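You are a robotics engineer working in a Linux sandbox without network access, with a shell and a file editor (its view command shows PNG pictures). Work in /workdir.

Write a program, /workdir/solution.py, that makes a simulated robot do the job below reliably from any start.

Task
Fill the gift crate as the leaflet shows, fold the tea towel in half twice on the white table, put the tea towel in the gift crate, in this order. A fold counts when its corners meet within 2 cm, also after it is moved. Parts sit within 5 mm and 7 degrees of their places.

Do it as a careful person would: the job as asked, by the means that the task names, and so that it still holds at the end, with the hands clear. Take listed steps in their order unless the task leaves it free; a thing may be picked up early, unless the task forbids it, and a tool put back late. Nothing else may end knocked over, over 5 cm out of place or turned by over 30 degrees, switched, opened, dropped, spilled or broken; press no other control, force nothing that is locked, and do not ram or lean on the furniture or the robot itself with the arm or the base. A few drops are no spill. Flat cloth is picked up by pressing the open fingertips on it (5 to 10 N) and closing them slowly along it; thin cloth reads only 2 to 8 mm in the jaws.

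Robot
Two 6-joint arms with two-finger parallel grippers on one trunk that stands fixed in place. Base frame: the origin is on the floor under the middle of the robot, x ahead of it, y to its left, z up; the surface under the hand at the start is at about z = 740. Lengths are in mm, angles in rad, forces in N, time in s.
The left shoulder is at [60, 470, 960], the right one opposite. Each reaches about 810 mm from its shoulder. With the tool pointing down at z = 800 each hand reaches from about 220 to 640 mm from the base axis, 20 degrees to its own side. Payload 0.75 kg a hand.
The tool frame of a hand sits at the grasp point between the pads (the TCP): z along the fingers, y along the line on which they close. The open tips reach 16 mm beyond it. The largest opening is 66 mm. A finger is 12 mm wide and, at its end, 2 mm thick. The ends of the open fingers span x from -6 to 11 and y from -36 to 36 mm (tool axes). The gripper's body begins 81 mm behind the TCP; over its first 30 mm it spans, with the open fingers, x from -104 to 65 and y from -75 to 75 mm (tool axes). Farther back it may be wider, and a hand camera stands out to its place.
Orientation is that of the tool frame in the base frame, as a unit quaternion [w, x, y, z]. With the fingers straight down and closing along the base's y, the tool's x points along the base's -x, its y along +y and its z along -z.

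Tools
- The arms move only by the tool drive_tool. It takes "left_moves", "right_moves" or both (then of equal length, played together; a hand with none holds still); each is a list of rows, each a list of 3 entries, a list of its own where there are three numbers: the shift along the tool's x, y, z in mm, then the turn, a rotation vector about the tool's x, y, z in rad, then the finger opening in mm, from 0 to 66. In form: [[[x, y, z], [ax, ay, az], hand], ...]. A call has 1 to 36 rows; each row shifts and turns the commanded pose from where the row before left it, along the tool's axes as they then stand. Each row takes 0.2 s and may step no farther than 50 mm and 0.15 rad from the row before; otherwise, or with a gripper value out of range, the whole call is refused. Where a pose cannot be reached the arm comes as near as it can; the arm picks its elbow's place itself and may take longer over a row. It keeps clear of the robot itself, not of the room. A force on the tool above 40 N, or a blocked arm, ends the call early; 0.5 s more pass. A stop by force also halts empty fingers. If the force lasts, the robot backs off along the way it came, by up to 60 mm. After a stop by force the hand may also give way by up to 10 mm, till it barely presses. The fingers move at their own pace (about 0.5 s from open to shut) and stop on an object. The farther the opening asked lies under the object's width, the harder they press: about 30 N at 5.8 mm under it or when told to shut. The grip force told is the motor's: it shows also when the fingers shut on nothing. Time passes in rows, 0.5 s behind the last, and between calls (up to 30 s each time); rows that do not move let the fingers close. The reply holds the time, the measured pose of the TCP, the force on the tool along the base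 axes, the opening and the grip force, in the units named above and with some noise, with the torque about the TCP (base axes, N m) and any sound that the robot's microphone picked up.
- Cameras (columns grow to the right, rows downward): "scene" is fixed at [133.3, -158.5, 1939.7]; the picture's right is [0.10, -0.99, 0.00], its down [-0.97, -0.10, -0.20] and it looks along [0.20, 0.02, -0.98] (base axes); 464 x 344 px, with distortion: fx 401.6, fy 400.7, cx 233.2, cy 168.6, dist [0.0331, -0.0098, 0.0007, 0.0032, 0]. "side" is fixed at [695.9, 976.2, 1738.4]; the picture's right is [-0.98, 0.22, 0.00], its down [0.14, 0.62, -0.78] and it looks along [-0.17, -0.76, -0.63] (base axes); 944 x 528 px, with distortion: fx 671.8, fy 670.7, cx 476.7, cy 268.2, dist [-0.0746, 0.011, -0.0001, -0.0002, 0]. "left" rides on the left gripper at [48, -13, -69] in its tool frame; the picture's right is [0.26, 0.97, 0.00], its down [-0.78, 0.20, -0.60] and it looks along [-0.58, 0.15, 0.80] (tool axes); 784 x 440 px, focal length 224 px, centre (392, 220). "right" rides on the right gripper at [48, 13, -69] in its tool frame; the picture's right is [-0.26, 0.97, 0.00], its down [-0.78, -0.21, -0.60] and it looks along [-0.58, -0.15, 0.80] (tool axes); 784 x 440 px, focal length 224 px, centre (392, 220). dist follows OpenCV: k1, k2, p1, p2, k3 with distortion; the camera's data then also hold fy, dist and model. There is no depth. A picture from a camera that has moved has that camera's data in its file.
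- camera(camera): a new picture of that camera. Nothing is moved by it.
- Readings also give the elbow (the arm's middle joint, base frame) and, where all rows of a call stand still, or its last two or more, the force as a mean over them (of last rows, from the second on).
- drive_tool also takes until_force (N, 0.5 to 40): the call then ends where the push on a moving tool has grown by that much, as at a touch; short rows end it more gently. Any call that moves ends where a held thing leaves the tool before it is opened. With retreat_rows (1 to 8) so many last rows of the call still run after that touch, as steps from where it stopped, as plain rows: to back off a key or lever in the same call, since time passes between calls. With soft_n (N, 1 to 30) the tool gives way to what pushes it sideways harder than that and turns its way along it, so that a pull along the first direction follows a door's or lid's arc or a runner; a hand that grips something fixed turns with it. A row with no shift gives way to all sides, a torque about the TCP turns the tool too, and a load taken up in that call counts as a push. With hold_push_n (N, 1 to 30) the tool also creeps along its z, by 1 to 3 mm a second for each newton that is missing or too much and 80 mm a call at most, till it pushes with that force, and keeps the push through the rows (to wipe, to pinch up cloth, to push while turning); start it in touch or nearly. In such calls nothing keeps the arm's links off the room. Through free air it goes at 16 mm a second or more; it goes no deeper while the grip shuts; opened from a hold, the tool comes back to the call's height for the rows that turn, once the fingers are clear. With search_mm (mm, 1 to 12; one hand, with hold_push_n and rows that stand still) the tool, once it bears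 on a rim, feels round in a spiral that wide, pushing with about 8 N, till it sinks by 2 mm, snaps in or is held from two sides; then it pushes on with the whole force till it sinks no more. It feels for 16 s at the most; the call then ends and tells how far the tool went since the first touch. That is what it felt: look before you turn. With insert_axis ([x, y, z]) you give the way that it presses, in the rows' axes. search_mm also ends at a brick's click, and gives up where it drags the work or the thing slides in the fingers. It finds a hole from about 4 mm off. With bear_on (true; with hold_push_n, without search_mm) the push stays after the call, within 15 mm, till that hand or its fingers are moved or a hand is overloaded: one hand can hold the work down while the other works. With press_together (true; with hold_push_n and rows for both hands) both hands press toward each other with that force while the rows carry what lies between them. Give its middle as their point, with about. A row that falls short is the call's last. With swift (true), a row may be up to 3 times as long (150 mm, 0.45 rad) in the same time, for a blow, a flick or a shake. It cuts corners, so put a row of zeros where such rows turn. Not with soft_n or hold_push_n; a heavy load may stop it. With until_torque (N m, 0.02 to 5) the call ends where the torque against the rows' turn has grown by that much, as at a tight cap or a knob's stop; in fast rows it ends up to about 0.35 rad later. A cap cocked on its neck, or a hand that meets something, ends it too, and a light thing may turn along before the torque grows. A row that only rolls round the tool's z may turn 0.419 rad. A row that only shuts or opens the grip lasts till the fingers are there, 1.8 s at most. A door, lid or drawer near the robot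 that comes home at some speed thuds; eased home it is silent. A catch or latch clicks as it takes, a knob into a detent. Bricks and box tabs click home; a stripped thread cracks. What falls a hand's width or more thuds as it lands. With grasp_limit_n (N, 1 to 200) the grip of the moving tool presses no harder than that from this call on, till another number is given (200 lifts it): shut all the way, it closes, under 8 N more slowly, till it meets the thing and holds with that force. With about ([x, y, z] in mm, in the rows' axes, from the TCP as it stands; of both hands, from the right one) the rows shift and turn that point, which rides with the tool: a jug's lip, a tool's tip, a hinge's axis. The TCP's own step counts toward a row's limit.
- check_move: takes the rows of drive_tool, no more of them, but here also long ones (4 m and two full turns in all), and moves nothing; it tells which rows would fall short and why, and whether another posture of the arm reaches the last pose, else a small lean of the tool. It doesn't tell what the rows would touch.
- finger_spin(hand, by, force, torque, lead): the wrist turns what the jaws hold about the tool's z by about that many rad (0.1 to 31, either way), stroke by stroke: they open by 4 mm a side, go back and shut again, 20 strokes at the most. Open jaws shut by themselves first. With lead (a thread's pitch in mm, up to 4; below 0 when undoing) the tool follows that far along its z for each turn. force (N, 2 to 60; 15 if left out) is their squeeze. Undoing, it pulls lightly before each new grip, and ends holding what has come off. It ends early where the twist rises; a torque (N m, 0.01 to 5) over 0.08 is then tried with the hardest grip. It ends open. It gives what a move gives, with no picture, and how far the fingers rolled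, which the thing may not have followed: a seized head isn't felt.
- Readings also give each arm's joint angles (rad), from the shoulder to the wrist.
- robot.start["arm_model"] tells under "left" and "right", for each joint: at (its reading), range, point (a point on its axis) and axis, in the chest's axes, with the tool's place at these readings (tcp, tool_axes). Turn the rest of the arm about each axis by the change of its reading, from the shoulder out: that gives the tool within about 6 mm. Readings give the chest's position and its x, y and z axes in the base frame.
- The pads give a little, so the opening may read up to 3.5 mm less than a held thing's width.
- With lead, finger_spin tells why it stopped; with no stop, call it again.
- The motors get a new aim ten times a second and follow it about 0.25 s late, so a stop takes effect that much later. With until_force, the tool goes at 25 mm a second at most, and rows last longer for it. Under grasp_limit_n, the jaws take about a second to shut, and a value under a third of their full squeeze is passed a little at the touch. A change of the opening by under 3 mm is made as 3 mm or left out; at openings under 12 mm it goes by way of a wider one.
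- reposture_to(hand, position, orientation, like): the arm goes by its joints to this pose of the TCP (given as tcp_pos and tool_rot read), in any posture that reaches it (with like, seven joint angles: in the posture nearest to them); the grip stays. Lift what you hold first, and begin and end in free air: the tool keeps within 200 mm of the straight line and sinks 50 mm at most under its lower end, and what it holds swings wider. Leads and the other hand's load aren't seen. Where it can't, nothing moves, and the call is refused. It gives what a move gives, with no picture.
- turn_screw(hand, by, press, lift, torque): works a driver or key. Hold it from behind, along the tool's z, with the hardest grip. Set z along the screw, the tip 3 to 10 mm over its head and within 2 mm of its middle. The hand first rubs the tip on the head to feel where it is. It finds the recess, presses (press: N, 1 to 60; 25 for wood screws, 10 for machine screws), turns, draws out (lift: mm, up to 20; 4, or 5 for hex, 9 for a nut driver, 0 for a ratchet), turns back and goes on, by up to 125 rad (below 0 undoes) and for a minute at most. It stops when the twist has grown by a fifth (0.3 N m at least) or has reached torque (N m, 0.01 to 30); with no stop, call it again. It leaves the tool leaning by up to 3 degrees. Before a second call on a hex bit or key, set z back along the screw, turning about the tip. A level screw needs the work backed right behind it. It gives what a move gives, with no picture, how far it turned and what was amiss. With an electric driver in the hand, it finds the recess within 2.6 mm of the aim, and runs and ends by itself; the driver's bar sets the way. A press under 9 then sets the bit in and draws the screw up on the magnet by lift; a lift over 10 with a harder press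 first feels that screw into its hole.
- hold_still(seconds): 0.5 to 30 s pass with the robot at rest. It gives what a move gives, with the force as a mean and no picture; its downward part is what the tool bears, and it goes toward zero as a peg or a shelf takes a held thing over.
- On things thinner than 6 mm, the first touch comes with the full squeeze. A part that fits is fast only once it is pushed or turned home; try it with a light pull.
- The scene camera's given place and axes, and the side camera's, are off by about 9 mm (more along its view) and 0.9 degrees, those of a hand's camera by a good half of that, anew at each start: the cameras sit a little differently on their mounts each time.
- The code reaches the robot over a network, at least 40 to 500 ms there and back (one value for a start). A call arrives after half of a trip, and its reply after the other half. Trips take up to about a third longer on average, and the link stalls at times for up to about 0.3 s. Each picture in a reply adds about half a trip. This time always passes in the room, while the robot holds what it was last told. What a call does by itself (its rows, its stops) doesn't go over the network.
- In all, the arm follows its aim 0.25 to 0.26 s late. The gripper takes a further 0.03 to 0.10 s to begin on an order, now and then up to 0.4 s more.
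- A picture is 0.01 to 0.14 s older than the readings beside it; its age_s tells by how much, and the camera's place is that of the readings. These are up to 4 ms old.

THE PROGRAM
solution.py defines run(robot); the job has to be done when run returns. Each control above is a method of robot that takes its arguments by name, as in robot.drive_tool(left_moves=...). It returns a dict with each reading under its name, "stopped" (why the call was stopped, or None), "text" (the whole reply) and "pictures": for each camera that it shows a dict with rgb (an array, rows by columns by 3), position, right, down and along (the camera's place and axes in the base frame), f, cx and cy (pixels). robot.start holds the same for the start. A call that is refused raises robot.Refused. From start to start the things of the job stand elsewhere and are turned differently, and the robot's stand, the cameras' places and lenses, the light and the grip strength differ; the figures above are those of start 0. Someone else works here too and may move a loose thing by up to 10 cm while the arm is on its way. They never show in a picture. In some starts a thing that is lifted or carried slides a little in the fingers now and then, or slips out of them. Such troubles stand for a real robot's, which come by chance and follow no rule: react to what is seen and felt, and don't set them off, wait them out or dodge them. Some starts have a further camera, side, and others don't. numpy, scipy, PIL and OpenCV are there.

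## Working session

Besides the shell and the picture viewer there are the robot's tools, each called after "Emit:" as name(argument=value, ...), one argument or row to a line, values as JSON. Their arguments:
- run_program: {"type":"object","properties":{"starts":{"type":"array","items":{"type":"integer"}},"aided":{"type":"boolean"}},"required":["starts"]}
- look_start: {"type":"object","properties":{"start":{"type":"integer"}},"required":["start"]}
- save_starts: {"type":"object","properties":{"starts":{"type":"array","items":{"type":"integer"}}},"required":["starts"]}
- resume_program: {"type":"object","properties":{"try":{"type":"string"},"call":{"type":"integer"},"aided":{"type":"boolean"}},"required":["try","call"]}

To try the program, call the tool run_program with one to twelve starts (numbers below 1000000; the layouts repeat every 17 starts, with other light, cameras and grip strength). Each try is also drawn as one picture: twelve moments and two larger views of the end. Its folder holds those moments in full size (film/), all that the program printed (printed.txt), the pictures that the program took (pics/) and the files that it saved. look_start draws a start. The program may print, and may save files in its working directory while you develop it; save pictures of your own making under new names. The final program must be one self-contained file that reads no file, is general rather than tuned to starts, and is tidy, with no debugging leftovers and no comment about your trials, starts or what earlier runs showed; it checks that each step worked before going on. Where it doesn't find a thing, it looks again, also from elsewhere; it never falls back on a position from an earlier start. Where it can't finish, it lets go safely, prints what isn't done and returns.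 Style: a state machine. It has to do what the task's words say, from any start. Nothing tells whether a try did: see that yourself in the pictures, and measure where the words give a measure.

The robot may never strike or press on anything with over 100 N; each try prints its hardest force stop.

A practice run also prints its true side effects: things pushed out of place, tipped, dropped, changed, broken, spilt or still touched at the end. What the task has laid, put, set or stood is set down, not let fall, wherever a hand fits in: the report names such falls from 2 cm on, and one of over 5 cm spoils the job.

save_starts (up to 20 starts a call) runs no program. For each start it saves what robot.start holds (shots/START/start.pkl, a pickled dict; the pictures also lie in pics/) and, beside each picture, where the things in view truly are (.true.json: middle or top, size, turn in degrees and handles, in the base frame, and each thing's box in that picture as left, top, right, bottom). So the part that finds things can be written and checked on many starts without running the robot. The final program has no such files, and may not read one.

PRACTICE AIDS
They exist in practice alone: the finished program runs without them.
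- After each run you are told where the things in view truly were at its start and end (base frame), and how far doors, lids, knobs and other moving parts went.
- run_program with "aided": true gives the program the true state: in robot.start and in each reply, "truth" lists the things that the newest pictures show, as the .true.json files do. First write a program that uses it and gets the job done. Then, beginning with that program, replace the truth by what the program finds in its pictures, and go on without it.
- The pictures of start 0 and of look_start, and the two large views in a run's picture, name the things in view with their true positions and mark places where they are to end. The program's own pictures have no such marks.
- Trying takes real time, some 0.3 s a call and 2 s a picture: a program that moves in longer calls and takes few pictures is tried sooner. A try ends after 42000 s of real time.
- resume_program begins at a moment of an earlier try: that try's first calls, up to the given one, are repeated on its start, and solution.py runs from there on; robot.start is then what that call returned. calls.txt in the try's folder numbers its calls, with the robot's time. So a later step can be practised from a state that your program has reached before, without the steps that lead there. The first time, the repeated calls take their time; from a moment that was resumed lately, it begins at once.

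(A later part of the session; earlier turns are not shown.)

```bash
cd /workdir; cat src/h_fill.py
```

```text
# --------------------------------------------------------------------------
# Filling the crate. Each step returns the state that follows it.
# --------------------------------------------------------------------------

State = enum.Enum("State", "SURVEY NEXT_PART FIND_PART PICK CARRY HAND_OVER SET_ASIDE PLACE CHECK_PART RESCUE_PART "
                           "MAKE_ROOM LIFT_TOWEL TAKE_DIAGONAL TAKE_EDGE SPREAD TAKE_END FIRST_FOLD TURN_TOWEL "
                           "SECOND_FOLD TAKE_FOLDED STOW RESCUE_TOWEL INSPECT RETURN_CRATE DONE")
HOPS = [(0, 0), (2.7, 0), (2.7, 180), (2.7, 65), (2.7, -115), (2.7, -65), (2.7, 115), (5, 0), (5, 180)]  # mm, degrees


class Packer:
    def __init__(self, bench):
        self.bench = bench
        self.left, self.right = bench.arms
        self.part = None

    def survey(self):
        """Find all the things, and calibrate the arms and the scene camera on them."""
        bench = self.bench
        for arm in bench.arms:
            bench.align(arm)
        bench.park()
        above = bench.look()
        finders = {DIVIDER_IN_BLOCK: find_divider, FULL_HOLDER: find_holder, LEAFLET: find_leaflet}
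        finders.update({jar: functools.partial(find_jar, jar) for jar in JARS.values()})
        for model, find in finders.items():
            fit = find(above, *WORK_AREA)
            bench.mark(model, *((above, fit) if fit else next(bench.search(find))))
        self.note_places(above)
        bench.locate_crate()
        bench.move(bench.aside(self.right))
        view, fit = bench.acquire(self.left, DIVIDER_IN_BLOCK, find_divider, 300)
        bench.sighted(view, bench.marks[DIVIDER_IN_BLOCK], fit)
        bench.recognise(view, FULL_HOLDER, 7, 0.03)
        bench.observe(bench.peek(self.left, fit.pose[:3, 3], 260, 0.9, 0.5), DIVIDER_IN_BLOCK)
        for yaw, lean in ((-1.6, 0.3), (-0.9, 0.0)):
            bench.go(self.left, pose((400, 80, 930), downward(yaw, lean)))
            bench.observe(bench.look(self.left), CRATE)
        self.note_places(above)
        return State.NEXT_PART

    def note_places(self, above):
        bench = self.bench
        above.T = above.placed(bench.scene.error)
        bench.edges = table_edges(above)
        block, holder = bench.marks[DIVIDER_IN_BLOCK].pose, bench.marks[FULL_HOLDER].pose
        bench.fixtures.update({HOLDER: holder, LEAFLET: bench.marks[LEAFLET].pose, BLOCK: block})
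        for part in bench.parts:
            if part.model is DIVIDER:
                part.pose = block @ IN_BLOCK
            else:
                part.pose = holder @ IN_HOLDER[part.name] if part.name in IN_HOLDER else bench.marks[part.model].pose
        heap = bench.towel_points(above, cell=7, z=TABLE + 20) - 20 * UP
        bench.heap = Solid(np.vstack([heap, (heap + heap.mean(0)) / 2 + 55 * UP])) if len(heap) else None
        dbg('places', *[err(p, p.pose)[:2] for p in bench.parts], vec(*bench.edges), bench.marks[LEAFLET].pose[:2, 3], heap.mean(0))  # DEV

    def next_part(self):
        self.part = next((part for part in self.bench.parts if not part.packed), None)
        if self.part is None:
            return State.MAKE_ROOM
        return State.FIND_PART if self.part.pose is None else State.PICK

    def find_part(self):
        """Look for a part that is not where it was: in its stand, which may have been moved, or on the table."""
        bench, part = self.bench, self.part
        bench.forget(part)
        sightings = bench.search(functools.partial(self.spot, part), bench.nearest(part.last[:3, 3]), part.last)
        fit = next(filter(None, (self.confirm(fit) for _, fit in sightings)))
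        if fit.model is DIVIDER_IN_BLOCK:
            bench.fixtures[BLOCK] = standing(fit.pose)
            part.pose = bench.fixtures[BLOCK] @ IN_BLOCK
        elif HOLDER in fit.model.members:
            bench.fixtures[HOLDER] = standing(fit.pose)
            for utensil in bench.parts[bench.parts.index(part):]:
                utensil.pose = bench.fixtures[HOLDER] @ IN_HOLDER[utensil.name]
        else:
            part.pose = bench.resting(part.model, fit.pose)
        dbg('found', part.name, err(part, part.pose))  # DEV
        return State.PICK

    def spot(self, part, view, low, high):
        view = self.bench.masked(view, models=[CRATE, LEAFLET, *JARS.values()])
        if part.model is DIVIDER:
            fit = find_divider(view, low, high)
        elif part.name in IN_HOLDER:
            fit = find_holder(view, low, high, FULL_HOLDER if part.model is SPOON else DIPPER_IN_HOLDER)
        else:
            fit = find_jar(part.model, view, low, high)
        return fit or find_lying(part.model, view, low, high)

    def confirm(self, fit):
        """The fit after two close looks, or None if they do not show the thing."""
        bench, model = self.bench, fit.model
        middle = apply(fit.pose, model.high * UP / 2)
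        arm, fit = bench.nearest(middle), Belief(fit.pose, (7, 7, 3), (0.04, 0.04, 0.08), pose(middle))
        bench.move(bench.aside(bench.other(arm)))
        merits = []
        for yaw in (-0.5, 0.5):
            fit = model.refit(bench.masked(bench.peek(arm, middle, 230, yaw), models=[CRATE]), fit)
            merits.append(fit.merit)
        dbg('  confirm', vec(*merits), apply(fit.pose, model.high * UP / 2), fit.pose[:3, 2])  # DEV
        return fit if np.mean(merits) > 0.42 else None

    def get_clear(self, part):
        """Let go of all but a part that is still properly held, and rise."""
        bench = self.bench
        if part.arm is not None and not part.grip.fits(part.arm.width):
            part.last, part.arm = part.arm.pose @ part.in_hand, None
        elif part.pose is not None:
            part.last, part.pose = part.pose, None
        part.packed = False
        for arm in sorted(bench.arms, key=lambda arm: arm is part.arm):
            if arm is not part.arm:
                bench.squeeze(arm, max(arm.opening, arm.width + 10))
            bench.withdraw(arm, 45 * (UP if arm is part.arm else -arm.goal[:3, 2]))

    def rescue_part(self):
        """After a mishap: see where the crate stands, and go on with the part if it is still held."""
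        bench, part = self.bench, self.part
        self.get_clear(part)
        bench.follow_crate()
        if part.arm is None:
            at_home = norm(gap(part.last, bench.crate @ part.home)[:3]) < 12 and not part.retries
            return State.CHECK_PART if at_home else State.FIND_PART
        bench.check_load(part)
        return State.CARRY

    def ways(self, arm, part, T, placing=False):
        return accesses(arm, part, T, self.bench.obstacles(part), placing)

    def placings(self, part):
        return self.ways(self.right, part, self.bench.crate @ part.home, True)

    def best_pick(self, part, T, placings):
        """(cost, arm, grip, turned pose) for the best way to get a part from T into the crate without setting it down."""
        direct = cheapest((pick[0] + placing[0], self.right, *pick[1:]) for pick in self.ways(self.right, part, T)
                          for placing in placings if pick[1] is placing[1])
        if direct[1] is not None or part.model in JARS.values():
            return direct
        cost, pick = handover(part, self.left, self.ways(self.left, part, T), self.right, placings)[:2]
        return direct if pick is None else (cost, self.left, *pick[1:])

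    def sight(self, arm, part, belief):
        """What is known of the part's pose after a look with the hand's camera."""
        fit = part.model.refit(self.bench.look(arm, alone=True), belief)
        dbg('  sight', part.name, fit.count, fit.merit, g6(fit.x), 'err', err(part, fit.pose))  # DEV
        if fit.merit < (0.4 if isinstance(belief, Belief) else 0.22):
            raise Trouble("it is not where it was")
        return fit

    def close_in(self, arm, part, grip, T, shift, turn):
        """Guide the hand onto a part that is expected at T, and shut it. Gives the part's pose in the hand."""
        bench = self.bench
        belief = Belief(T, shift, turn, pose(apply(T, part.model.high * UP / 2)))
        oblique = side_look(arm, T @ grip.tool, bench.surroundings(arm)) if grip.width < 30 else None
        if oblique is not None:
            bench.go(arm, oblique, OPEN)
            with contextlib.suppress(Trouble):
                belief = self.sight(arm, part, belief)
        bench.go(arm, backed(belief.pose @ grip.tool, 65), OPEN)
        belief = self.sight(arm, part, belief)
        bench.move(Path(arm).open(grip.wide).line(backed(belief.pose @ grip.tool, 28), 25))
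        bench.settle(arm, tries=1)
        T = self.sight(arm, part, belief).pose
        bench.move(Path(arm).line(backed(T @ grip.tool, 24)).line(T @ grip.tool, 12))
        bench.settle(arm, within=2.0, tries=1)
        bench.squeeze(arm, 0)
        dbg('  closed', arm.width, g6(gap(T @ grip.tool, arm.pose)))  # DEV
        if not grip.fits(arm.width):
            raise Trouble("the fingers missed it")
        held = inv(arm.pose) @ T
        return shifted(held, -EY * apply(held @ grip.tool, TIP)[1])

    def take(self, part, arm, grip, T):
        bench = self.bench
        dbg('pick', part.name, arm.side, gs(grip))  # DEV
        bench.make_way(bench.other(arm), T, 450)
        part.in_hand = self.close_in(arm, part, grip, T, vec(7, 7, 2), vec(0.015, 0.015, 0.02))
        part.arm, part.grip, part.pose = arm, grip, None
        bench.forget(part)
        bench.move(Path(arm).by(8 * UP).line(reachable(arm, arm.goal, 48 * UP), 14))
        bench.check_load(part)

    def pick(self):
        part = self.part
        choice = self.best_pick(part, part.pose, self.placings(part))
        if choice[1] is None:
            choice = cheapest((cost, arm, grip, T) for arm in self.bench.arms
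                              for cost, grip, T in self.ways(arm, part, part.pose))
        if choice[1] is None:
            raise Trouble("no hand can take it")
        self.take(part, *choice[1:])
        return State.CARRY

    def carry(self):
        """Choose how the part gets from the hand that holds it to its place."""
        part, placings = self.part, self.placings(self.part)
        if part.arm is self.right and any(placing[1] is part.grip for placing in placings):
            return State.PLACE
        if part.arm is self.left and part.model not in JARS.values():
            return State.HAND_OVER
        return State.SET_ASIDE

    def hand_over(self):
        bench, part, giver, taker = self.bench, self.part, self.left, self.right
        plan = handover(part, giver, [(0, part.grip)], taker, self.placings(part))
        if plan[1] is None:
            return State.SET_ASIDE
        _, _, (_, grip, _), T, turn = plan
        dbg('hand over', gs(grip), plan[0], T[:3, 3], heading(T[:3, 0]), heading(turn[:3, 0]))  # DEV
        bench.make_way(taker, T, 250)
        bench.go(giver, T @ inv(part.in_hand))
        bench.check_load(part)
        held = self.close_in(taker, part, grip, giver.pose @ part.in_hand @ turn, 4.0, 0.025)
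        bench.squeeze(giver, part.grip.wide)
        part.arm, part.grip, part.in_hand = taker, grip, held
        bench.move(Path(giver).line(backed(giver.goal, 50), 25))
        return State.PLACE

    def free_places(self, part, wish):
        """Poses in which the held part can be set on the table: standing ones first, and those nearest to a wish."""
        bench = self.bench
        room = bench.free_space(bench.things(part) + [(bench.heap, pose())] * bool(bench.heap))
        spots, space = FLOOR[::8, ::8].reshape(-1, 3), room[::8, ::8].ravel()
        cost = np.linalg.norm(spots - wish, axis=1) + 300 * ramp(space, 75, 30) + 1e4 * (space < 26)
        attitudes = [ROUND[:1]] * (part.model in JARS.values()) + [[turn @ part.model.lying for turn in ROUND[::3]]]
        for attitude in attitudes:
            for spot, turn in itertools.product(spots[np.argsort(cost)[:70]], attitude):
                if at_floor(room, spot + apply(turn, part.model.points)).min() > 5:
                    T = access(part.arm, part, pose(spot) @ turn, part.grip, part.grip.wide, bench.obstacles())[1]
                    if T is not None:
                        yield T

    def put_down(self, part, T):
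        bench, arm = self.bench, part.arm
        seat = T @ inv(part.in_hand)
        bench.go(arm, shifted(seat, 40 * UP))
        bench.move(Path(arm).line(shifted(seat, 8 * UP), 15))
        bench.settle(arm, tries=1)
        bench.move(Path(arm).line(shifted(seat, -2.5 * UP), 3))
        self.let_go(part, T, part.grip.wide)

    def let_go(self, part, T, opening):
        bench, arm = self.bench, part.arm
        bench.squeeze(arm, opening)
        part.arm, part.pose = None, T
        away = [reachable(arm, backed(arm.goal, distance), rise * UP) for rise, distance in ((0, 25), (12, 50), (20, 70))]
        path = Path(arm).line(away[0], 12)
        for T, opening in zip(away[1:], (opening, OPEN)):
            if arm.strain(T) < math.inf:
                path.open(opening).line(T)
        bench.move(path)

    def set_aside(self):
        """Put the part where it can be taken with a better grip, or by the other hand."""
        bench, part, placings = self.bench, self.part, self.placings(self.part)
        for T in self.free_places(part, vec(420, -20, TABLE)):
            if self.best_pick(part, T, placings)[1] is not None:
                dbg('set aside', T[:3, 3])  # DEV
                self.put_down(part, T)
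                return State.PICK
        raise Trouble("there is no room to set it down")

    def put_away(self, part):
        """Set a held part on the nearest free place."""
        for T in itertools.islice(self.free_places(part, at_height(part.arm.pose[:3, 3], TABLE)), 1):
            self.put_down(part, T)

    def watch(self, part):
        """Measure the held part against the crate; a thin one from the side as well."""
        bench = self.bench
        bench.check_load(part, *map(bench.look_at_crate, bench.arms[part.model in JARS.values():]))

    def vantage(self, point, tool):
        """A pose from which the left hand's camera sees a point under the right hand at `tool`, best from its side."""
        obstacles = self.bench.obstacles() + [(hand(OPEN), shifted(tool, z * UP)) for z in (0, -50)]

        def cost(T):
            sight = at_height(point - (T @ self.left.seat)[:3, 3], 0)
            return (20 * ramp(clearance(hand(OPEN), T, obstacles, 40), 40, 20) + self.left.strain(T) / 2 + norm(sight) / 100
                    + 3 * abs(unit(sight) @ toward(tool_yaw(tool))))
        return min((gaze(self.left, point, distance, yaw, 0.85) for distance in range(220, 460, 40)
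                    for yaw in (0, -0.4, 0.4, -0.8, 0.8)), key=cost)

    def thread(self, arm, part, T):
        """Start the divider into its slots: one end first, then that end against the wall, then the other."""
        def held(along, depth, tilt, across=0.0, yaw=0.0):
            end = DIVIDER.high * EX
            return T @ pose(end + (along, across, part.entry - depth), rot((0, tilt, yaw))) @ pose(-end) @ inv(part.in_hand)
        path, tilt = Path(arm), 4 * DEG
        path.line(held(-3.5, -3, tilt), 4)
        for i, depth in enumerate(np.linspace(-3, 8, 31)):
            path.add(held(-3.5, depth, tilt, across=2 * math.sin(i * math.pi / 6)))
        for i, along in enumerate(np.linspace(-3.5, 6, 13)):
            path.add(held(along, 8, tilt, across=1.5 * math.sin(i * math.pi / 3)))
        for i, share in enumerate(np.linspace(1, 0, 31)):
            path.add(held(6, 8, share * tilt, yaw=0.01 * math.sin(i * math.pi / 6)))
        self.bench.move(path.line(held(2, 9, 0), 2))
        self.watch(part)
        off = gap(np.eye(4), inv(T) @ arm.pose @ part.in_hand)
        dbg('  thread', g6(off), g6(gap(arm.goal, arm.pose)), arm.force, seat_err(part))  # DEV
        if abs(off[4]) > 2.2 * DEG:
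            raise Trouble("one end has missed its slot")

    def sink(self, arm, part, T):
        """Lower the part to T. Where it meets an edge, lift it off and try next to that place."""
        for radius, angle in HOPS:
            seat = shifted(T, radius * toward(tool_yaw(arm.goal) + angle * DEG)) @ inv(part.in_hand)
            height, stalls = gap(seat, arm.pose)[2], 0
            if radius:
                self.bench.move(Path(arm).line(shifted(arm.goal, (arm.pose - arm.goal)[2, 3] * UP + 4 * UP), 4)
                                .line(shifted(seat, (height + 4) * UP), 3))
                self.bench.settle(arm, within=0.8, tries=1)
            while height > 1.0 and stalls < 2:
                press = 5 if height > part.entry - 7 else 14
                path = Path(arm).correct(0 if stalls else 0.8, height=False)
                self.bench.move(path.line(shifted(seat, max(height - press, -2.5) * UP), press / 3))
                before, height = height, gap(seat, arm.pose)[2]
                dbg('  sink', radius, angle, g6(gap(seat, arm.pose)), arm.force)  # DEV
                stalls = stalls + 1 if height > before - 2 else 0
            if height < 8:
                return
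        raise Trouble("it does not go in")

    def place(self):
        bench, part, arm = self.bench, self.part, self.right
        cost, turned = access(arm, part, bench.crate @ part.home, part.grip, part.grip.ajar, bench.obstacles())
        if turned is None:
            return State.SET_ASIDE
        home = inv(bench.crate) @ turned
        dbg('place', part.name, cost)  # DEV

        def above(height):
            return shifted(bench.crate @ home, (part.entry + height) * UP) @ inv(part.in_hand)
        bench.go(arm, above(25))
        if part.model not in JARS.values():
            bench.go(self.left, self.vantage(turned[:3, 3] + 45 * UP, above(25)), OPEN)
        for height in (14, 12) if part.model is DIVIDER else (6, 3):
            self.watch(part)
            bench.move(Path(arm).line(above(height), 10))
            bench.settle(arm, within=0.8)
        if part.model is DIVIDER:
            self.thread(arm, part, bench.crate @ home)
        self.sink(arm, part, bench.crate @ home)
        self.let_go(part, bench.crate @ home, part.grip.ajar)
        return State.CHECK_PART

    def seated(self, part, views, slack):
        """Whether the part sits in its place in these views, give or take `slack` mm."""
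        bench = self.bench
        home = bench.crate @ part.home
        middle = pose(part.model.high * UP / 2)
        fit, merits = Belief(home, (3, 3, 4), part.wobble, home @ middle), []
        for view in views:
            fit = part.model.refit(bench.masked(view, part), fit, bench.crate)
            merits += [fit.merit] * fit.count
            dbg('verify', part.name, view.arm.side, fit.count, fit.merit, g6(gap(np.eye(4), inv(home @ middle) @ fit.pose @ middle)), 'true', seat_err(part))  # DEV
        off = gap(np.eye(4), inv(home @ middle) @ fit.pose @ middle)
        part.last = fit.pose
        return (len(merits) > 14 and np.mean(merits) > 0.45 and norm(off[:2]) < slack and abs(off[2]) < 5
                and norm(off[3:5]) < 6 * DEG)

    def check_part(self):
        """See that the part sits in its place; in doubt, look again from above."""
        bench, part, arm = self.bench, self.part, self.right
        jar = part.model in JARS.values()
        slack = min(3.3 + part.retries, 5) if jar else 6
        part.packed = True
        views = [bench.look_at_crate(arm) for arm in bench.arms[jar:]]
        if not jar:
            bench.move(bench.aside(self.left))
        if self.seated(part, views, slack):
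            return State.NEXT_PART
        views = []
        for yaw, lean in ((-0.7, 0.4), (0.7, 0.4), (0, 0.1)):
            bench.go(arm, gaze(arm, (bench.crate @ part.home)[:3, 3], 230 + part.model.high[2], yaw, lean), OPEN)
            views.append(bench.look_at_crate(arm))
            if len(views) > 1 and self.seated(part, views[-2:], slack):
                return State.NEXT_PART
        part.packed, part.pose, part.retries = False, part.last, part.retries + 1
        dbg('NOT SEATED')  # DEV
        if part.retries > 3:
            raise Trouble("it does not sit in its place")
        return State.PICK

    def wall_grip(self, way):
        """The best grip on a wall, in the crate's frame, to slide the crate by `way`."""
        bench, arm, options = self.bench, self.right, []
        for turn, yaw, lean in itertools.product(QUARTERS, (90, -90), (0, 15, 30)):
            point = apply(turn, (Crate.INNER + 4, 0, 30)) + 20 * abs(turn[0, 0]) * EY
            tool = turn @ Grip(apply(inv(turn), point), yaw, lean, 8).tool
            T, lead = bench.crate @ tool, (bench.crate @ turn)[:3, 0] @ unit(way)
            if clearance(hand(26), T, bench.obstacles()) > 3:
                options.append((arm.strain(T) + arm.strain(shifted(T, way)) - 9 * abs(lead) - lead, tool))
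        return cheapest(options)[1]

    def slide_crate(self, place):
        """Take the crate by a wall and slide it to a place."""
        bench, arm = self.bench, self.right
        for _ in range(4):
            bench.follow_crate()
            way = place - bench.crate[:3, 3]
            dbg('slide', way, heading(bench.crate[:3, 0]) / DEG, LOG.truth.get('gift crate', {}).get('centre'))  # DEV
            if norm(way) < 18:
                return
            tool = self.wall_grip(way)
            if tool is None:
                break
            bench.go(arm, backed(bench.crate @ tool, 70), OPEN)
            bench.look_at_crate(arm)
            bench.move(Path(arm).open(30).line(backed(bench.crate @ tool, 28), 25))
            bench.settle(arm, tries=1)
            bench.move(Path(arm).line(bench.crate @ tool, 12).open(0).wait(1))
            held = arm.pose
            try:
                if 3 < arm.width < 12:
                    bench.move(Path(arm).by(way + 4 * unit(way) + 5 * UP, 9).by(-5 * UP))
            finally:
                bench.marks[CRATE] = bench.survey.landmark(shifted(bench.crate, gap(held, arm.pose)[:3]))
                bench.move(Path(arm).open(30).wait(1).by(50 * UP, 15))
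        raise Trouble("the crate does not slide")
```

```bash
cd /workdir; sed -n 120,242p src/e_models.py; cat src/j_job.py
```

```text
            self.boxes.append(((x, y, 0), (x + 7, y + 5, 38)))
            self.lines(rectangle(*self.boxes[-1], 38), 10, LIGHTER)
        for place in self.SOCKETS.values():
            self.lines(arc(at_height(place, self.SOCKET_TOP), 9, 10), 9, LIGHTER)
            self.lines(arc(at_height(place, self.SOCKET_TOP - 1), 4.1, 6), 9, DARKER)
        super().__init__("wood", [box(*corners) for corners in self.boxes], [ANY] * 4)

    def lines(self, lines, length, tone):
        edges = np.concatenate([pieces(a, b, length) for a, b in lines])
        self.edges = np.concatenate([self.edges, edges])
        self.edge_tones = np.vstack([self.edge_tones, np.tile(tone, (len(edges), 1))])

    def outline(self, view, T):
        seen = ~behind_boxes(apply(inv(T), view.eye), self.edges.mean(1), self.boxes)
        return self.edges[seen], self.edge_tones[seen]


BROWNER = 0.6 * DARKER + 0.6 * WARMER
LID_TONES = {"red": vec(0.9, -0.9, -0.2), "purple": vec(-0.2, -0.9, 0.9),
             "yellow": vec(0.3, 0.7, -1.0), "green": vec(-1.2, 1.2, -0.2)}
SHAFT = cylinder(3.5, 0, 75, 12)

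CRATE = Crate()
JARS = {colour: Model(colour, [cylinder(21.5, 44, 57, 32), cylinder(22.5, 0, 44)], [tone, None])
        for colour, tone in LID_TONES.items()}
DIVIDER = Model("wood", [box((-124, -3, 0), (124, 3, 42))], [BROWNER])
BLOCK = Model("wood", [box((-45, -22, 0), (45, 22, 18))], [BROWNER])
SPOON = Model(None, [SHAFT, ellipsoid((10.2, 2, 16.2), 88)], [DARKER, ANY])
DIPPER = Model("wood", [SHAFT, cylinder(9.5, 75, 97)], [ANY] * 2)
HOLDER = Model("wood", [box((-45, -18, 0), (45, 18, 12))] + [cylinder(9, 12, 40) + x * EX for x in (-28, 28)],
               [WARMER] * 3)


def printed(*corners):
    """A patch on the leaflet, its corners given to the right of its middle and up from its foot."""
    return [up * unit((0.51, 0, 1)) + vec(depth, -right, 0) for right, up in corners for depth in (0, 0.5)]


# The leaflet with its stand, and the lower row of its pictures, which no shelf hides.
LEAFLET = Model("wood", [[(x, y, z) for x, z in ((-2, 0), (134, 268), (195, 0)) for y in (-212, 212)],
                         printed((83, 14), (185, 14), (185, 118), (83, 118)),
                         printed((-62, 28), (38, 12), (62, 95), (-38, 108)),
                         printed((-183, 22), (-103, 8), (-88, 70), (-163, 82))], [None] + [BROWNER] * 3)


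def joined(*members):
    """One model of several, each given with its pose."""
    return Model("wood", [apply(T, part) for model, T in members for part in model.parts],
                 [tone for model, _ in members for tone in model.tones], [model for model, _ in members])


IN_BLOCK, IN_HOLDER = pose(6 * UP), {"spoon": pose((-28, 0, 12)), "dipper": pose((28, 0, 12))}
DIVIDER_IN_BLOCK = joined((BLOCK, pose()), (DIVIDER, IN_BLOCK))
FULL_HOLDER = joined((HOLDER, pose()), (SPOON, IN_HOLDER["spoon"]), (DIPPER, IN_HOLDER["dipper"]))
DIPPER_IN_HOLDER = joined((HOLDER, pose()), (DIPPER, IN_HOLDER["dipper"]))


def best_fit(view, model, guesses, shift, turn, least=0.5):
    """The best of the fits from some guesses, or None if none shows enough of the thing."""
    best = None
    for guess in guesses:
        fit = model.fit(view, guess, shift, turn)
        worth = fit.merit * min(1, 2 * fit.used.mean())
        if worth > least:
            best, least = fit, worth
    return best


def brownness(view):
    return (view.shades @ vec(2.2, -0.5, -3.2)) * (1 - view.likeness("red"))


def find_crate(view, low, high):
    side = [[(t, 129, Crate.RIM), (t, 119, Crate.RIM)] for t in np.linspace(-110, 110, 9)]
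    probes = np.concatenate([apply(level((0, 0, 0), k * math.pi / 2), side) for k in range(4)]).round()
    guesses = sweep(view, 7 * view.shades.mean(-1), probes, low, high, np.arange(0, 90, 2) * DEG, 6, 3.0)
    return best_fit(view, CRATE, guesses, 6, 0.03, 0.36)


def find_jar(jar, view, low, high):
    probes = np.array([[r * toward(a) + 54 * UP for r in (inner, 33)]
                       for a in np.arange(12) * math.pi / 6 for inner in (7, 16)])
    guesses = sweep(view, view.likeness(jar.colour), probes, low, high, [0], 6)
    return best_fit(view, jar, guesses, (5, 5, 3), 0.02)


def find_divider(view, low, high):
    probes = np.array([[(x, 0, 32), (x, y, 32)] for x in (-115, -95, -75, -55, 55, 75, 95, 115) for y in (-26, 26)]
                      + [[(x, y, 18), (x, 3 * y, 18)] for x in (-30, 0, 30) for y in (-14, 14)], float)
    guesses = sweep(view, brownness(view), probes, low, high, np.arange(-90, 90, 3) * DEG, 8)
    return best_fit(view, DIVIDER_IN_BLOCK, guesses, (8, 8, 5), (0.03, 0.03, 0.05))


def find_lying(model, view, low, high):
    across, along = model.high[0], model.high[2] / 2
    probes = [[(side * max(across - 8, 0), share * along), (side * (across + 11), share * along)]
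              for side in (-1, 1) for share in (-0.8, -0.3, 0.3, 0.8)]
    probes += [[(share * across, side * (along - 6)), (share * across, side * (along + 11))]
               for side in (-1, 1) for share in np.linspace(-0.7, 0.7, 1 + 2 * round(across / 30)) * (across > 15)]
    probes = np.dstack([probes, np.full((len(probes), 2), round(model.high[1]))])
    image = -1.5 * view.shades.min(-1)
    if model.colour in LID_TONES:
        image = 0.3 * np.minimum(image, 2) + 3 * view.likeness(model.colour)
    guesses = sweep(view, image, probes, low, high, np.arange(-90, 90, 3 if across > 100 else 10) * DEG, 8)
    guesses = [T @ level((0, 0, 0), yaw) @ model.lying for T in guesses for yaw in (0, math.pi)]
    return best_fit(view, model, guesses, (7, 7, 3), (0.05, 0.05, 0.12), 0.4)


def find_leaflet(view, low, high):
    pairs = [((inner, up), (outer, up)) for inner, outer in ((172, 198), (96, 70), (25, 66), (-40, -74), (-160, -196))
             for up in (35, 55)] + [((right, 32), (right, 2)) for right in (-125, 10, 105, 165)]
    probes = np.array([printed(*pair)[::2] for pair in pairs]).round()
    guesses = sweep(view, brownness(view), probes, (520, low[1]), high, np.arange(-21, 22, 3) * DEG, 5)
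    return best_fit(view, LEAFLET, guesses, (6, 6, 3), (0.01, 0.02, 0.03), 0.25)


def find_holder(view, low, high, model=FULL_HOLDER):
    probes = np.array([[(x, y, 10), (x, 4 * y, 10)] for x in (-36, 0, 36) for y in (-8, 8)]
                      + [[(x, 0, 10), (1.6 * x, 0, 10)] for x in (-38, 38)]
                      + [[(x, 0, z), (x + d, 0, z)] for x in (-28, 28) for z in (60, 98) for d in (-20, 20)], float)
    guesses = sweep(view, brownness(view), probes, low, high, np.arange(-90, 90, 12) * DEG, 8)
    guesses = [T @ level((0, 0, 0), yaw) for T in guesses for yaw in (0, math.pi)]
    return best_fit(view, model, guesses, (6, 6, 4), (0.03, 0.03, 0.12))


# --------------------------------------------------------------------------
# The state machine
# --------------------------------------------------------------------------

class Job:
    def __init__(self, robot):
        self.bench = Bench(robot)
        self.packer, self.folder = Packer(self.bench), Folder(self.bench)
        self.state = State.SURVEY
        self.mishaps = collections.Counter()
        self.crate_place = None  # where the crate belongs while it stands aside
        self.stowed = False

    def steps(self):
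        """For each state, its step and the state that follows a mishap in it."""
        packer, folder = self.packer, self.folder
        return {
            State.SURVEY: (packer.survey, State.SURVEY),
            State.NEXT_PART: (packer.next_part, State.RESCUE_PART),
            State.FIND_PART: (packer.find_part, State.RESCUE_PART),
            State.PICK: (packer.pick, State.RESCUE_PART),
            State.CARRY: (packer.carry, State.RESCUE_PART),
            State.HAND_OVER: (packer.hand_over, State.RESCUE_PART),
            State.SET_ASIDE: (packer.set_aside, State.RESCUE_PART),
            State.PLACE: (packer.place, State.RESCUE_PART),
            State.CHECK_PART: (packer.check_part, State.RESCUE_PART),
            State.RESCUE_PART: (packer.rescue_part, State.RESCUE_PART),
            State.MAKE_ROOM: (self.make_room, State.MAKE_ROOM),
            State.LIFT_TOWEL: (folder.lift_towel, State.RESCUE_TOWEL),
            State.TAKE_DIAGONAL: (folder.take_diagonal, State.RESCUE_TOWEL),
            State.TAKE_EDGE: (folder.take_edge, State.RESCUE_TOWEL),
            State.SPREAD: (folder.spread, State.RESCUE_TOWEL),
            State.TAKE_END: (folder.take_end, State.RESCUE_TOWEL),
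            State.FIRST_FOLD: (folder.first_fold, State.RESCUE_TOWEL),
            State.TURN_TOWEL: (folder.turn_towel, State.RESCUE_TOWEL),
            State.SECOND_FOLD: (folder.second_fold, State.RESCUE_TOWEL),
            State.TAKE_FOLDED: (folder.take_folded, State.RESCUE_TOWEL),
            State.STOW: (folder.stow, State.RESCUE_TOWEL),
            State.RESCUE_TOWEL: (folder.rescue_towel, State.RESCUE_TOWEL),
            State.INSPECT: (self.inspect, State.RESCUE_TOWEL),
            State.RETURN_CRATE: (self.return_crate, State.RETURN_CRATE),
        }

    def make_room(self):
        """Slide the crate aside if the towel needs its place."""
        bench = self.bench
        bench.follow_crate()
        shift, place = self.folder.choose_site(), bench.crate[:3, 3]
        if shift:
            self.crate_place = place if self.crate_place is None else self.crate_place
            self.packer.slide_crate(place - shift * EY)
        return State.LIFT_TOWEL

    def return_crate(self):
        if self.crate_place is not None:
            self.packer.slide_crate(self.crate_place)
        self.crate_place = None
        self.bench.park()
        return State.DONE

    def inspect(self):
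        """See that the towel lies within the crate."""
        bench = self.bench
        bench.park()
        points = apply(inv(bench.crate), bench.towel_points(bench.look(), z=TABLE + 20))
        dbg('inspect', len(points), points.min(0), points.max(0), [seat_err(p) for p in bench.parts])  # DEV
        self.stowed = True
        return State.RETURN_CRATE

    def give_up(self, reason):
        """Set down what the hands hold, and tell what is left to do."""
        bench, packer = self.bench, self.packer
        for part in filter(None, map(bench.load, bench.arms)):
            with contextlib.suppress(Trouble):
                packer.put_away(part)
        with contextlib.suppress(Trouble):
            if self.folder.yaws:
                self.folder.rescue_towel()
        with contextlib.suppress(Trouble):
            self.return_crate()
        undone = [f"the {part.name} is not in its place" for part in bench.parts if not part.packed]
        undone += ["the towel is not folded and in the crate"] * (not self.stowed)
        undone += ["the crate is not back in its place"] * (self.crate_place is not None)
        print(f"Stopped, because {reason}. Not done: {'; '.join(undone)}.")

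    def run(self):
        while self.state is not State.DONE:
            step, fallback = self.steps()[self.state]
            checkpoint(self)  # DEV
            try:
                self.state = step()
            except (Trouble, self.bench.robot.Refused) as trouble:
                dbg('TROUBLE', self.state.name, trouble); [self.bench.look(a) for a in (*self.bench.arms, None)]  # DEV
                self.mishaps[fallback, self.packer.part] += 1
                self.mishaps[fallback, self.packer.part] += 2 * (fallback is State.RESCUE_TOWEL)  # DEV
                if self.mishaps[fallback, self.packer.part] > 5:
                    self.give_up(f"in step {self.state.name} {trouble}")
                    return
                self.state = fallback
        print("The crate is filled, and the folded towel lies in it.")


def run(robot):
    Job(robot).run()
```

```bash
cd /workdir; for d in runs/049_*; do echo "== $d"; grep -h "TROUBLE\|GIVE UP\|DROPPED\|NOT SEATED\|^ *[0-9]* *found" $d/dbg.txt | cut -c1-110 | awk '{printf "%s | ", $0} END {print ""}' | sed 's/TROUBLE //g' | cut -c1-1100; done
```

```text
== runs/049_start103
[226 269s] PICK it is not where it was | [434 579s] SECOND_FOLD the towel is not to be seen | [445 589s] LIFT_TOWEL the towel is not to be seen | [448 589s] GIVE UP in step LIFT_TOWEL the towel is not to be seen | 
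== runs/049_start109
[80 108s] PLACE stopped in row 6 (right hand): the held thing left the tool; the commanded pose is now | [105 132s] PICK the fingers missed it | [169 209s] PLACE stopped in row 9 (right hand): the held thing left the tool; the commanded pose is no | [244 290s] PICK it is not where it was | [518 665s] SECOND_FOLD the fold is not even | [755 1008s] SECOND_FOLD the fold is not even | [758 1008s] GIVE UP in step SECOND_FOLD the fold is not even | 
== runs/049_start119
[67 89s] PLACE one end has missed its slot | [92 129s] PLACE one end has missed its slot | [118 170s] PLACE one end has missed its slot | [144 211s] PLACE one end has missed its slot | [170 252s] PLACE one end has missed its slot | [255 366s] PICK it is not where it was | [369 502s] PICK it is not where it was | [387 524s] PICK it is not where it was | [405 544s] PICK it is not where it was | [423 565s] PICK it is not where it was | [441 586s] PICK it is not where it was | [459 607s] PICK it is not where it was | [462 607s] GIVE UP in step PICK it is not where it was | [524 697s] TAKE_DIAGONAL the hands cannot get there | [602 829s] SPREAD it does not lie flat | [605 829s] GIVE UP in step SPREAD it does not lie flat | 
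== runs/049_start121
[39 60s] DROPPED | [40 63s] HAND_OVER it is not in the fingers | [60 92s] PICK it is not where it was | [91 134s] PICK the fingers missed it | [107 153s] PICK no hand can take it | [123 174s] PICK no hand can take it | [139 196s] PICK no hand can take it | [142 196s] GIVE UP in step PICK no hand can take it | 
== runs/049_start122
[76 106s] PICK it is not where it was | [182 229s] NOT SEATED | [190 240s] PICK stopped in row 4 (right hand): the held thing left the tool; the commanded pose is now | [206 256s] PICK no hand can take it | [222 272s] PICK no hand can take it | [270 330s] FIND_PART it is nowhere to be seen | [286 346s] PICK no hand can take it | [334 403s] FIND_PART it is nowhere to be seen | [337 403s] GIVE UP in step FIND_PART it is nowhere to be seen | [391 476s] PLACE stopped in row 5 (right hand): the held thing left the tool; the commanded pose is no | [490 597s] HAND_OVER it is not where it was | [505 616s] HAND_OVER it is not where it was | [520 636s] HAND_OVER it is not where it was | [535 655s] HAND_OVER it is not where it was | [550 674s] HAND_OVER it is not where it was | [565 694s] HAND_OVER it is not where it was | [568 694s] GIVE UP in step HAND_OVER it is not where it was | 
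== runs/049_start124
[64 85s] PLACE one end has missed its slot | [89 125s] PLACE one end has missed its slot | [277 352s] PICK it is not where it was | [295 372s] PICK it is not where it was | [313 392s] PICK it is not where it was | [331 412s] PICK it is not where it was | [349 432s] PICK it is not where it was | [367 451s] PICK it is not where it was | [370 451s] GIVE UP in step PICK it is not where it was | 
== runs/049_start125
[68 90s] PLACE one end has missed its slot | [78 102s] PLACE stopped in row 7 (right hand): the held thing left the tool; the commanded pose is now | [102 123s] PICK stopped in row 1 (right hand): the force on the tool passed its limit at 45 N (the rea | [126 144s] PICK stopped in row 1 (right hand): the force on the tool passed its limit at 40 N (the rea | [130 145s] RESCUE_PART stopped in row 1 (right hand): the held thing left the tool; the commanded pose | [171 193s] PICK stopped in row 1 (left hand): the force on the tool passed its limit at 40 N (the read | [174 193s] GIVE UP in step PICK stopped in row 1 (left hand): the force on the tool passed its limit at 40 N ( | [180 203s] PICK it is not where it was | [296 332s] NOT SEATED | [329 365s] PICK stopped in row 4 (right hand): the held thing left the tool; the commanded pose is now | [382 420s] NOT SEATED | [411 453s] PICK it is not where it was | [449 493s] HAND_OVER the fingers missed it | [469 517s] HAND_OVER the fingers missed it | [489 540s] HAND_OVER the fingers missed it | [510 565s] HAND_OVER the fingers missed it | [5
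== runs/049_start127
[186 250s] DROPPED | [187 253s] HAND_OVER it is not in the fingers | [215 294s] PICK it is not where it was | [236 321s] PICK it is not where it was | [257 349s] PICK it is not where it was | [278 376s] PICK it is not where it was | [299 404s] PICK it is not where it was | [302 404s] GIVE UP in step PICK it is not where it was | [486 709s] SECOND_FOLD the towel is not to be seen | [495 718s] LIFT_TOWEL the towel is not to be seen | [498 718s] GIVE UP in step LIFT_TOWEL the towel is not to be seen | 
== runs/049_start129
[239 350s] PICK it is not where it was | [257 375s] PICK it is not where it was | [275 400s] PICK it is not where it was | [293 425s] PICK it is not where it was | [311 451s] PICK it is not where it was | [329 476s] PICK it is not where it was | [332 476s] GIVE UP in step PICK it is not where it was | 
== runs/049_start131
[99 124s] NOT SEATED | [191 221s] NOT SEATED | [296 347s] PICK it is not where it was | [314 368s] PICK it is not where it was | [332 388s] PICK it is not where it was | [350 409s] PICK it is not where it was | [368 430s] PICK it is not where it was | [386 450s] PICK it is not where it was | [389 450s] GIVE UP in step PICK it is not where it was | 
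== runs/049_start133
[298 416s] TAKE_EDGE it has left the fingers | [390 579s] TAKE_END a corner is not to be seen | [393 579s] GIVE UP in step TAKE_END a corner is not to be seen | 
== runs/049_start134
```

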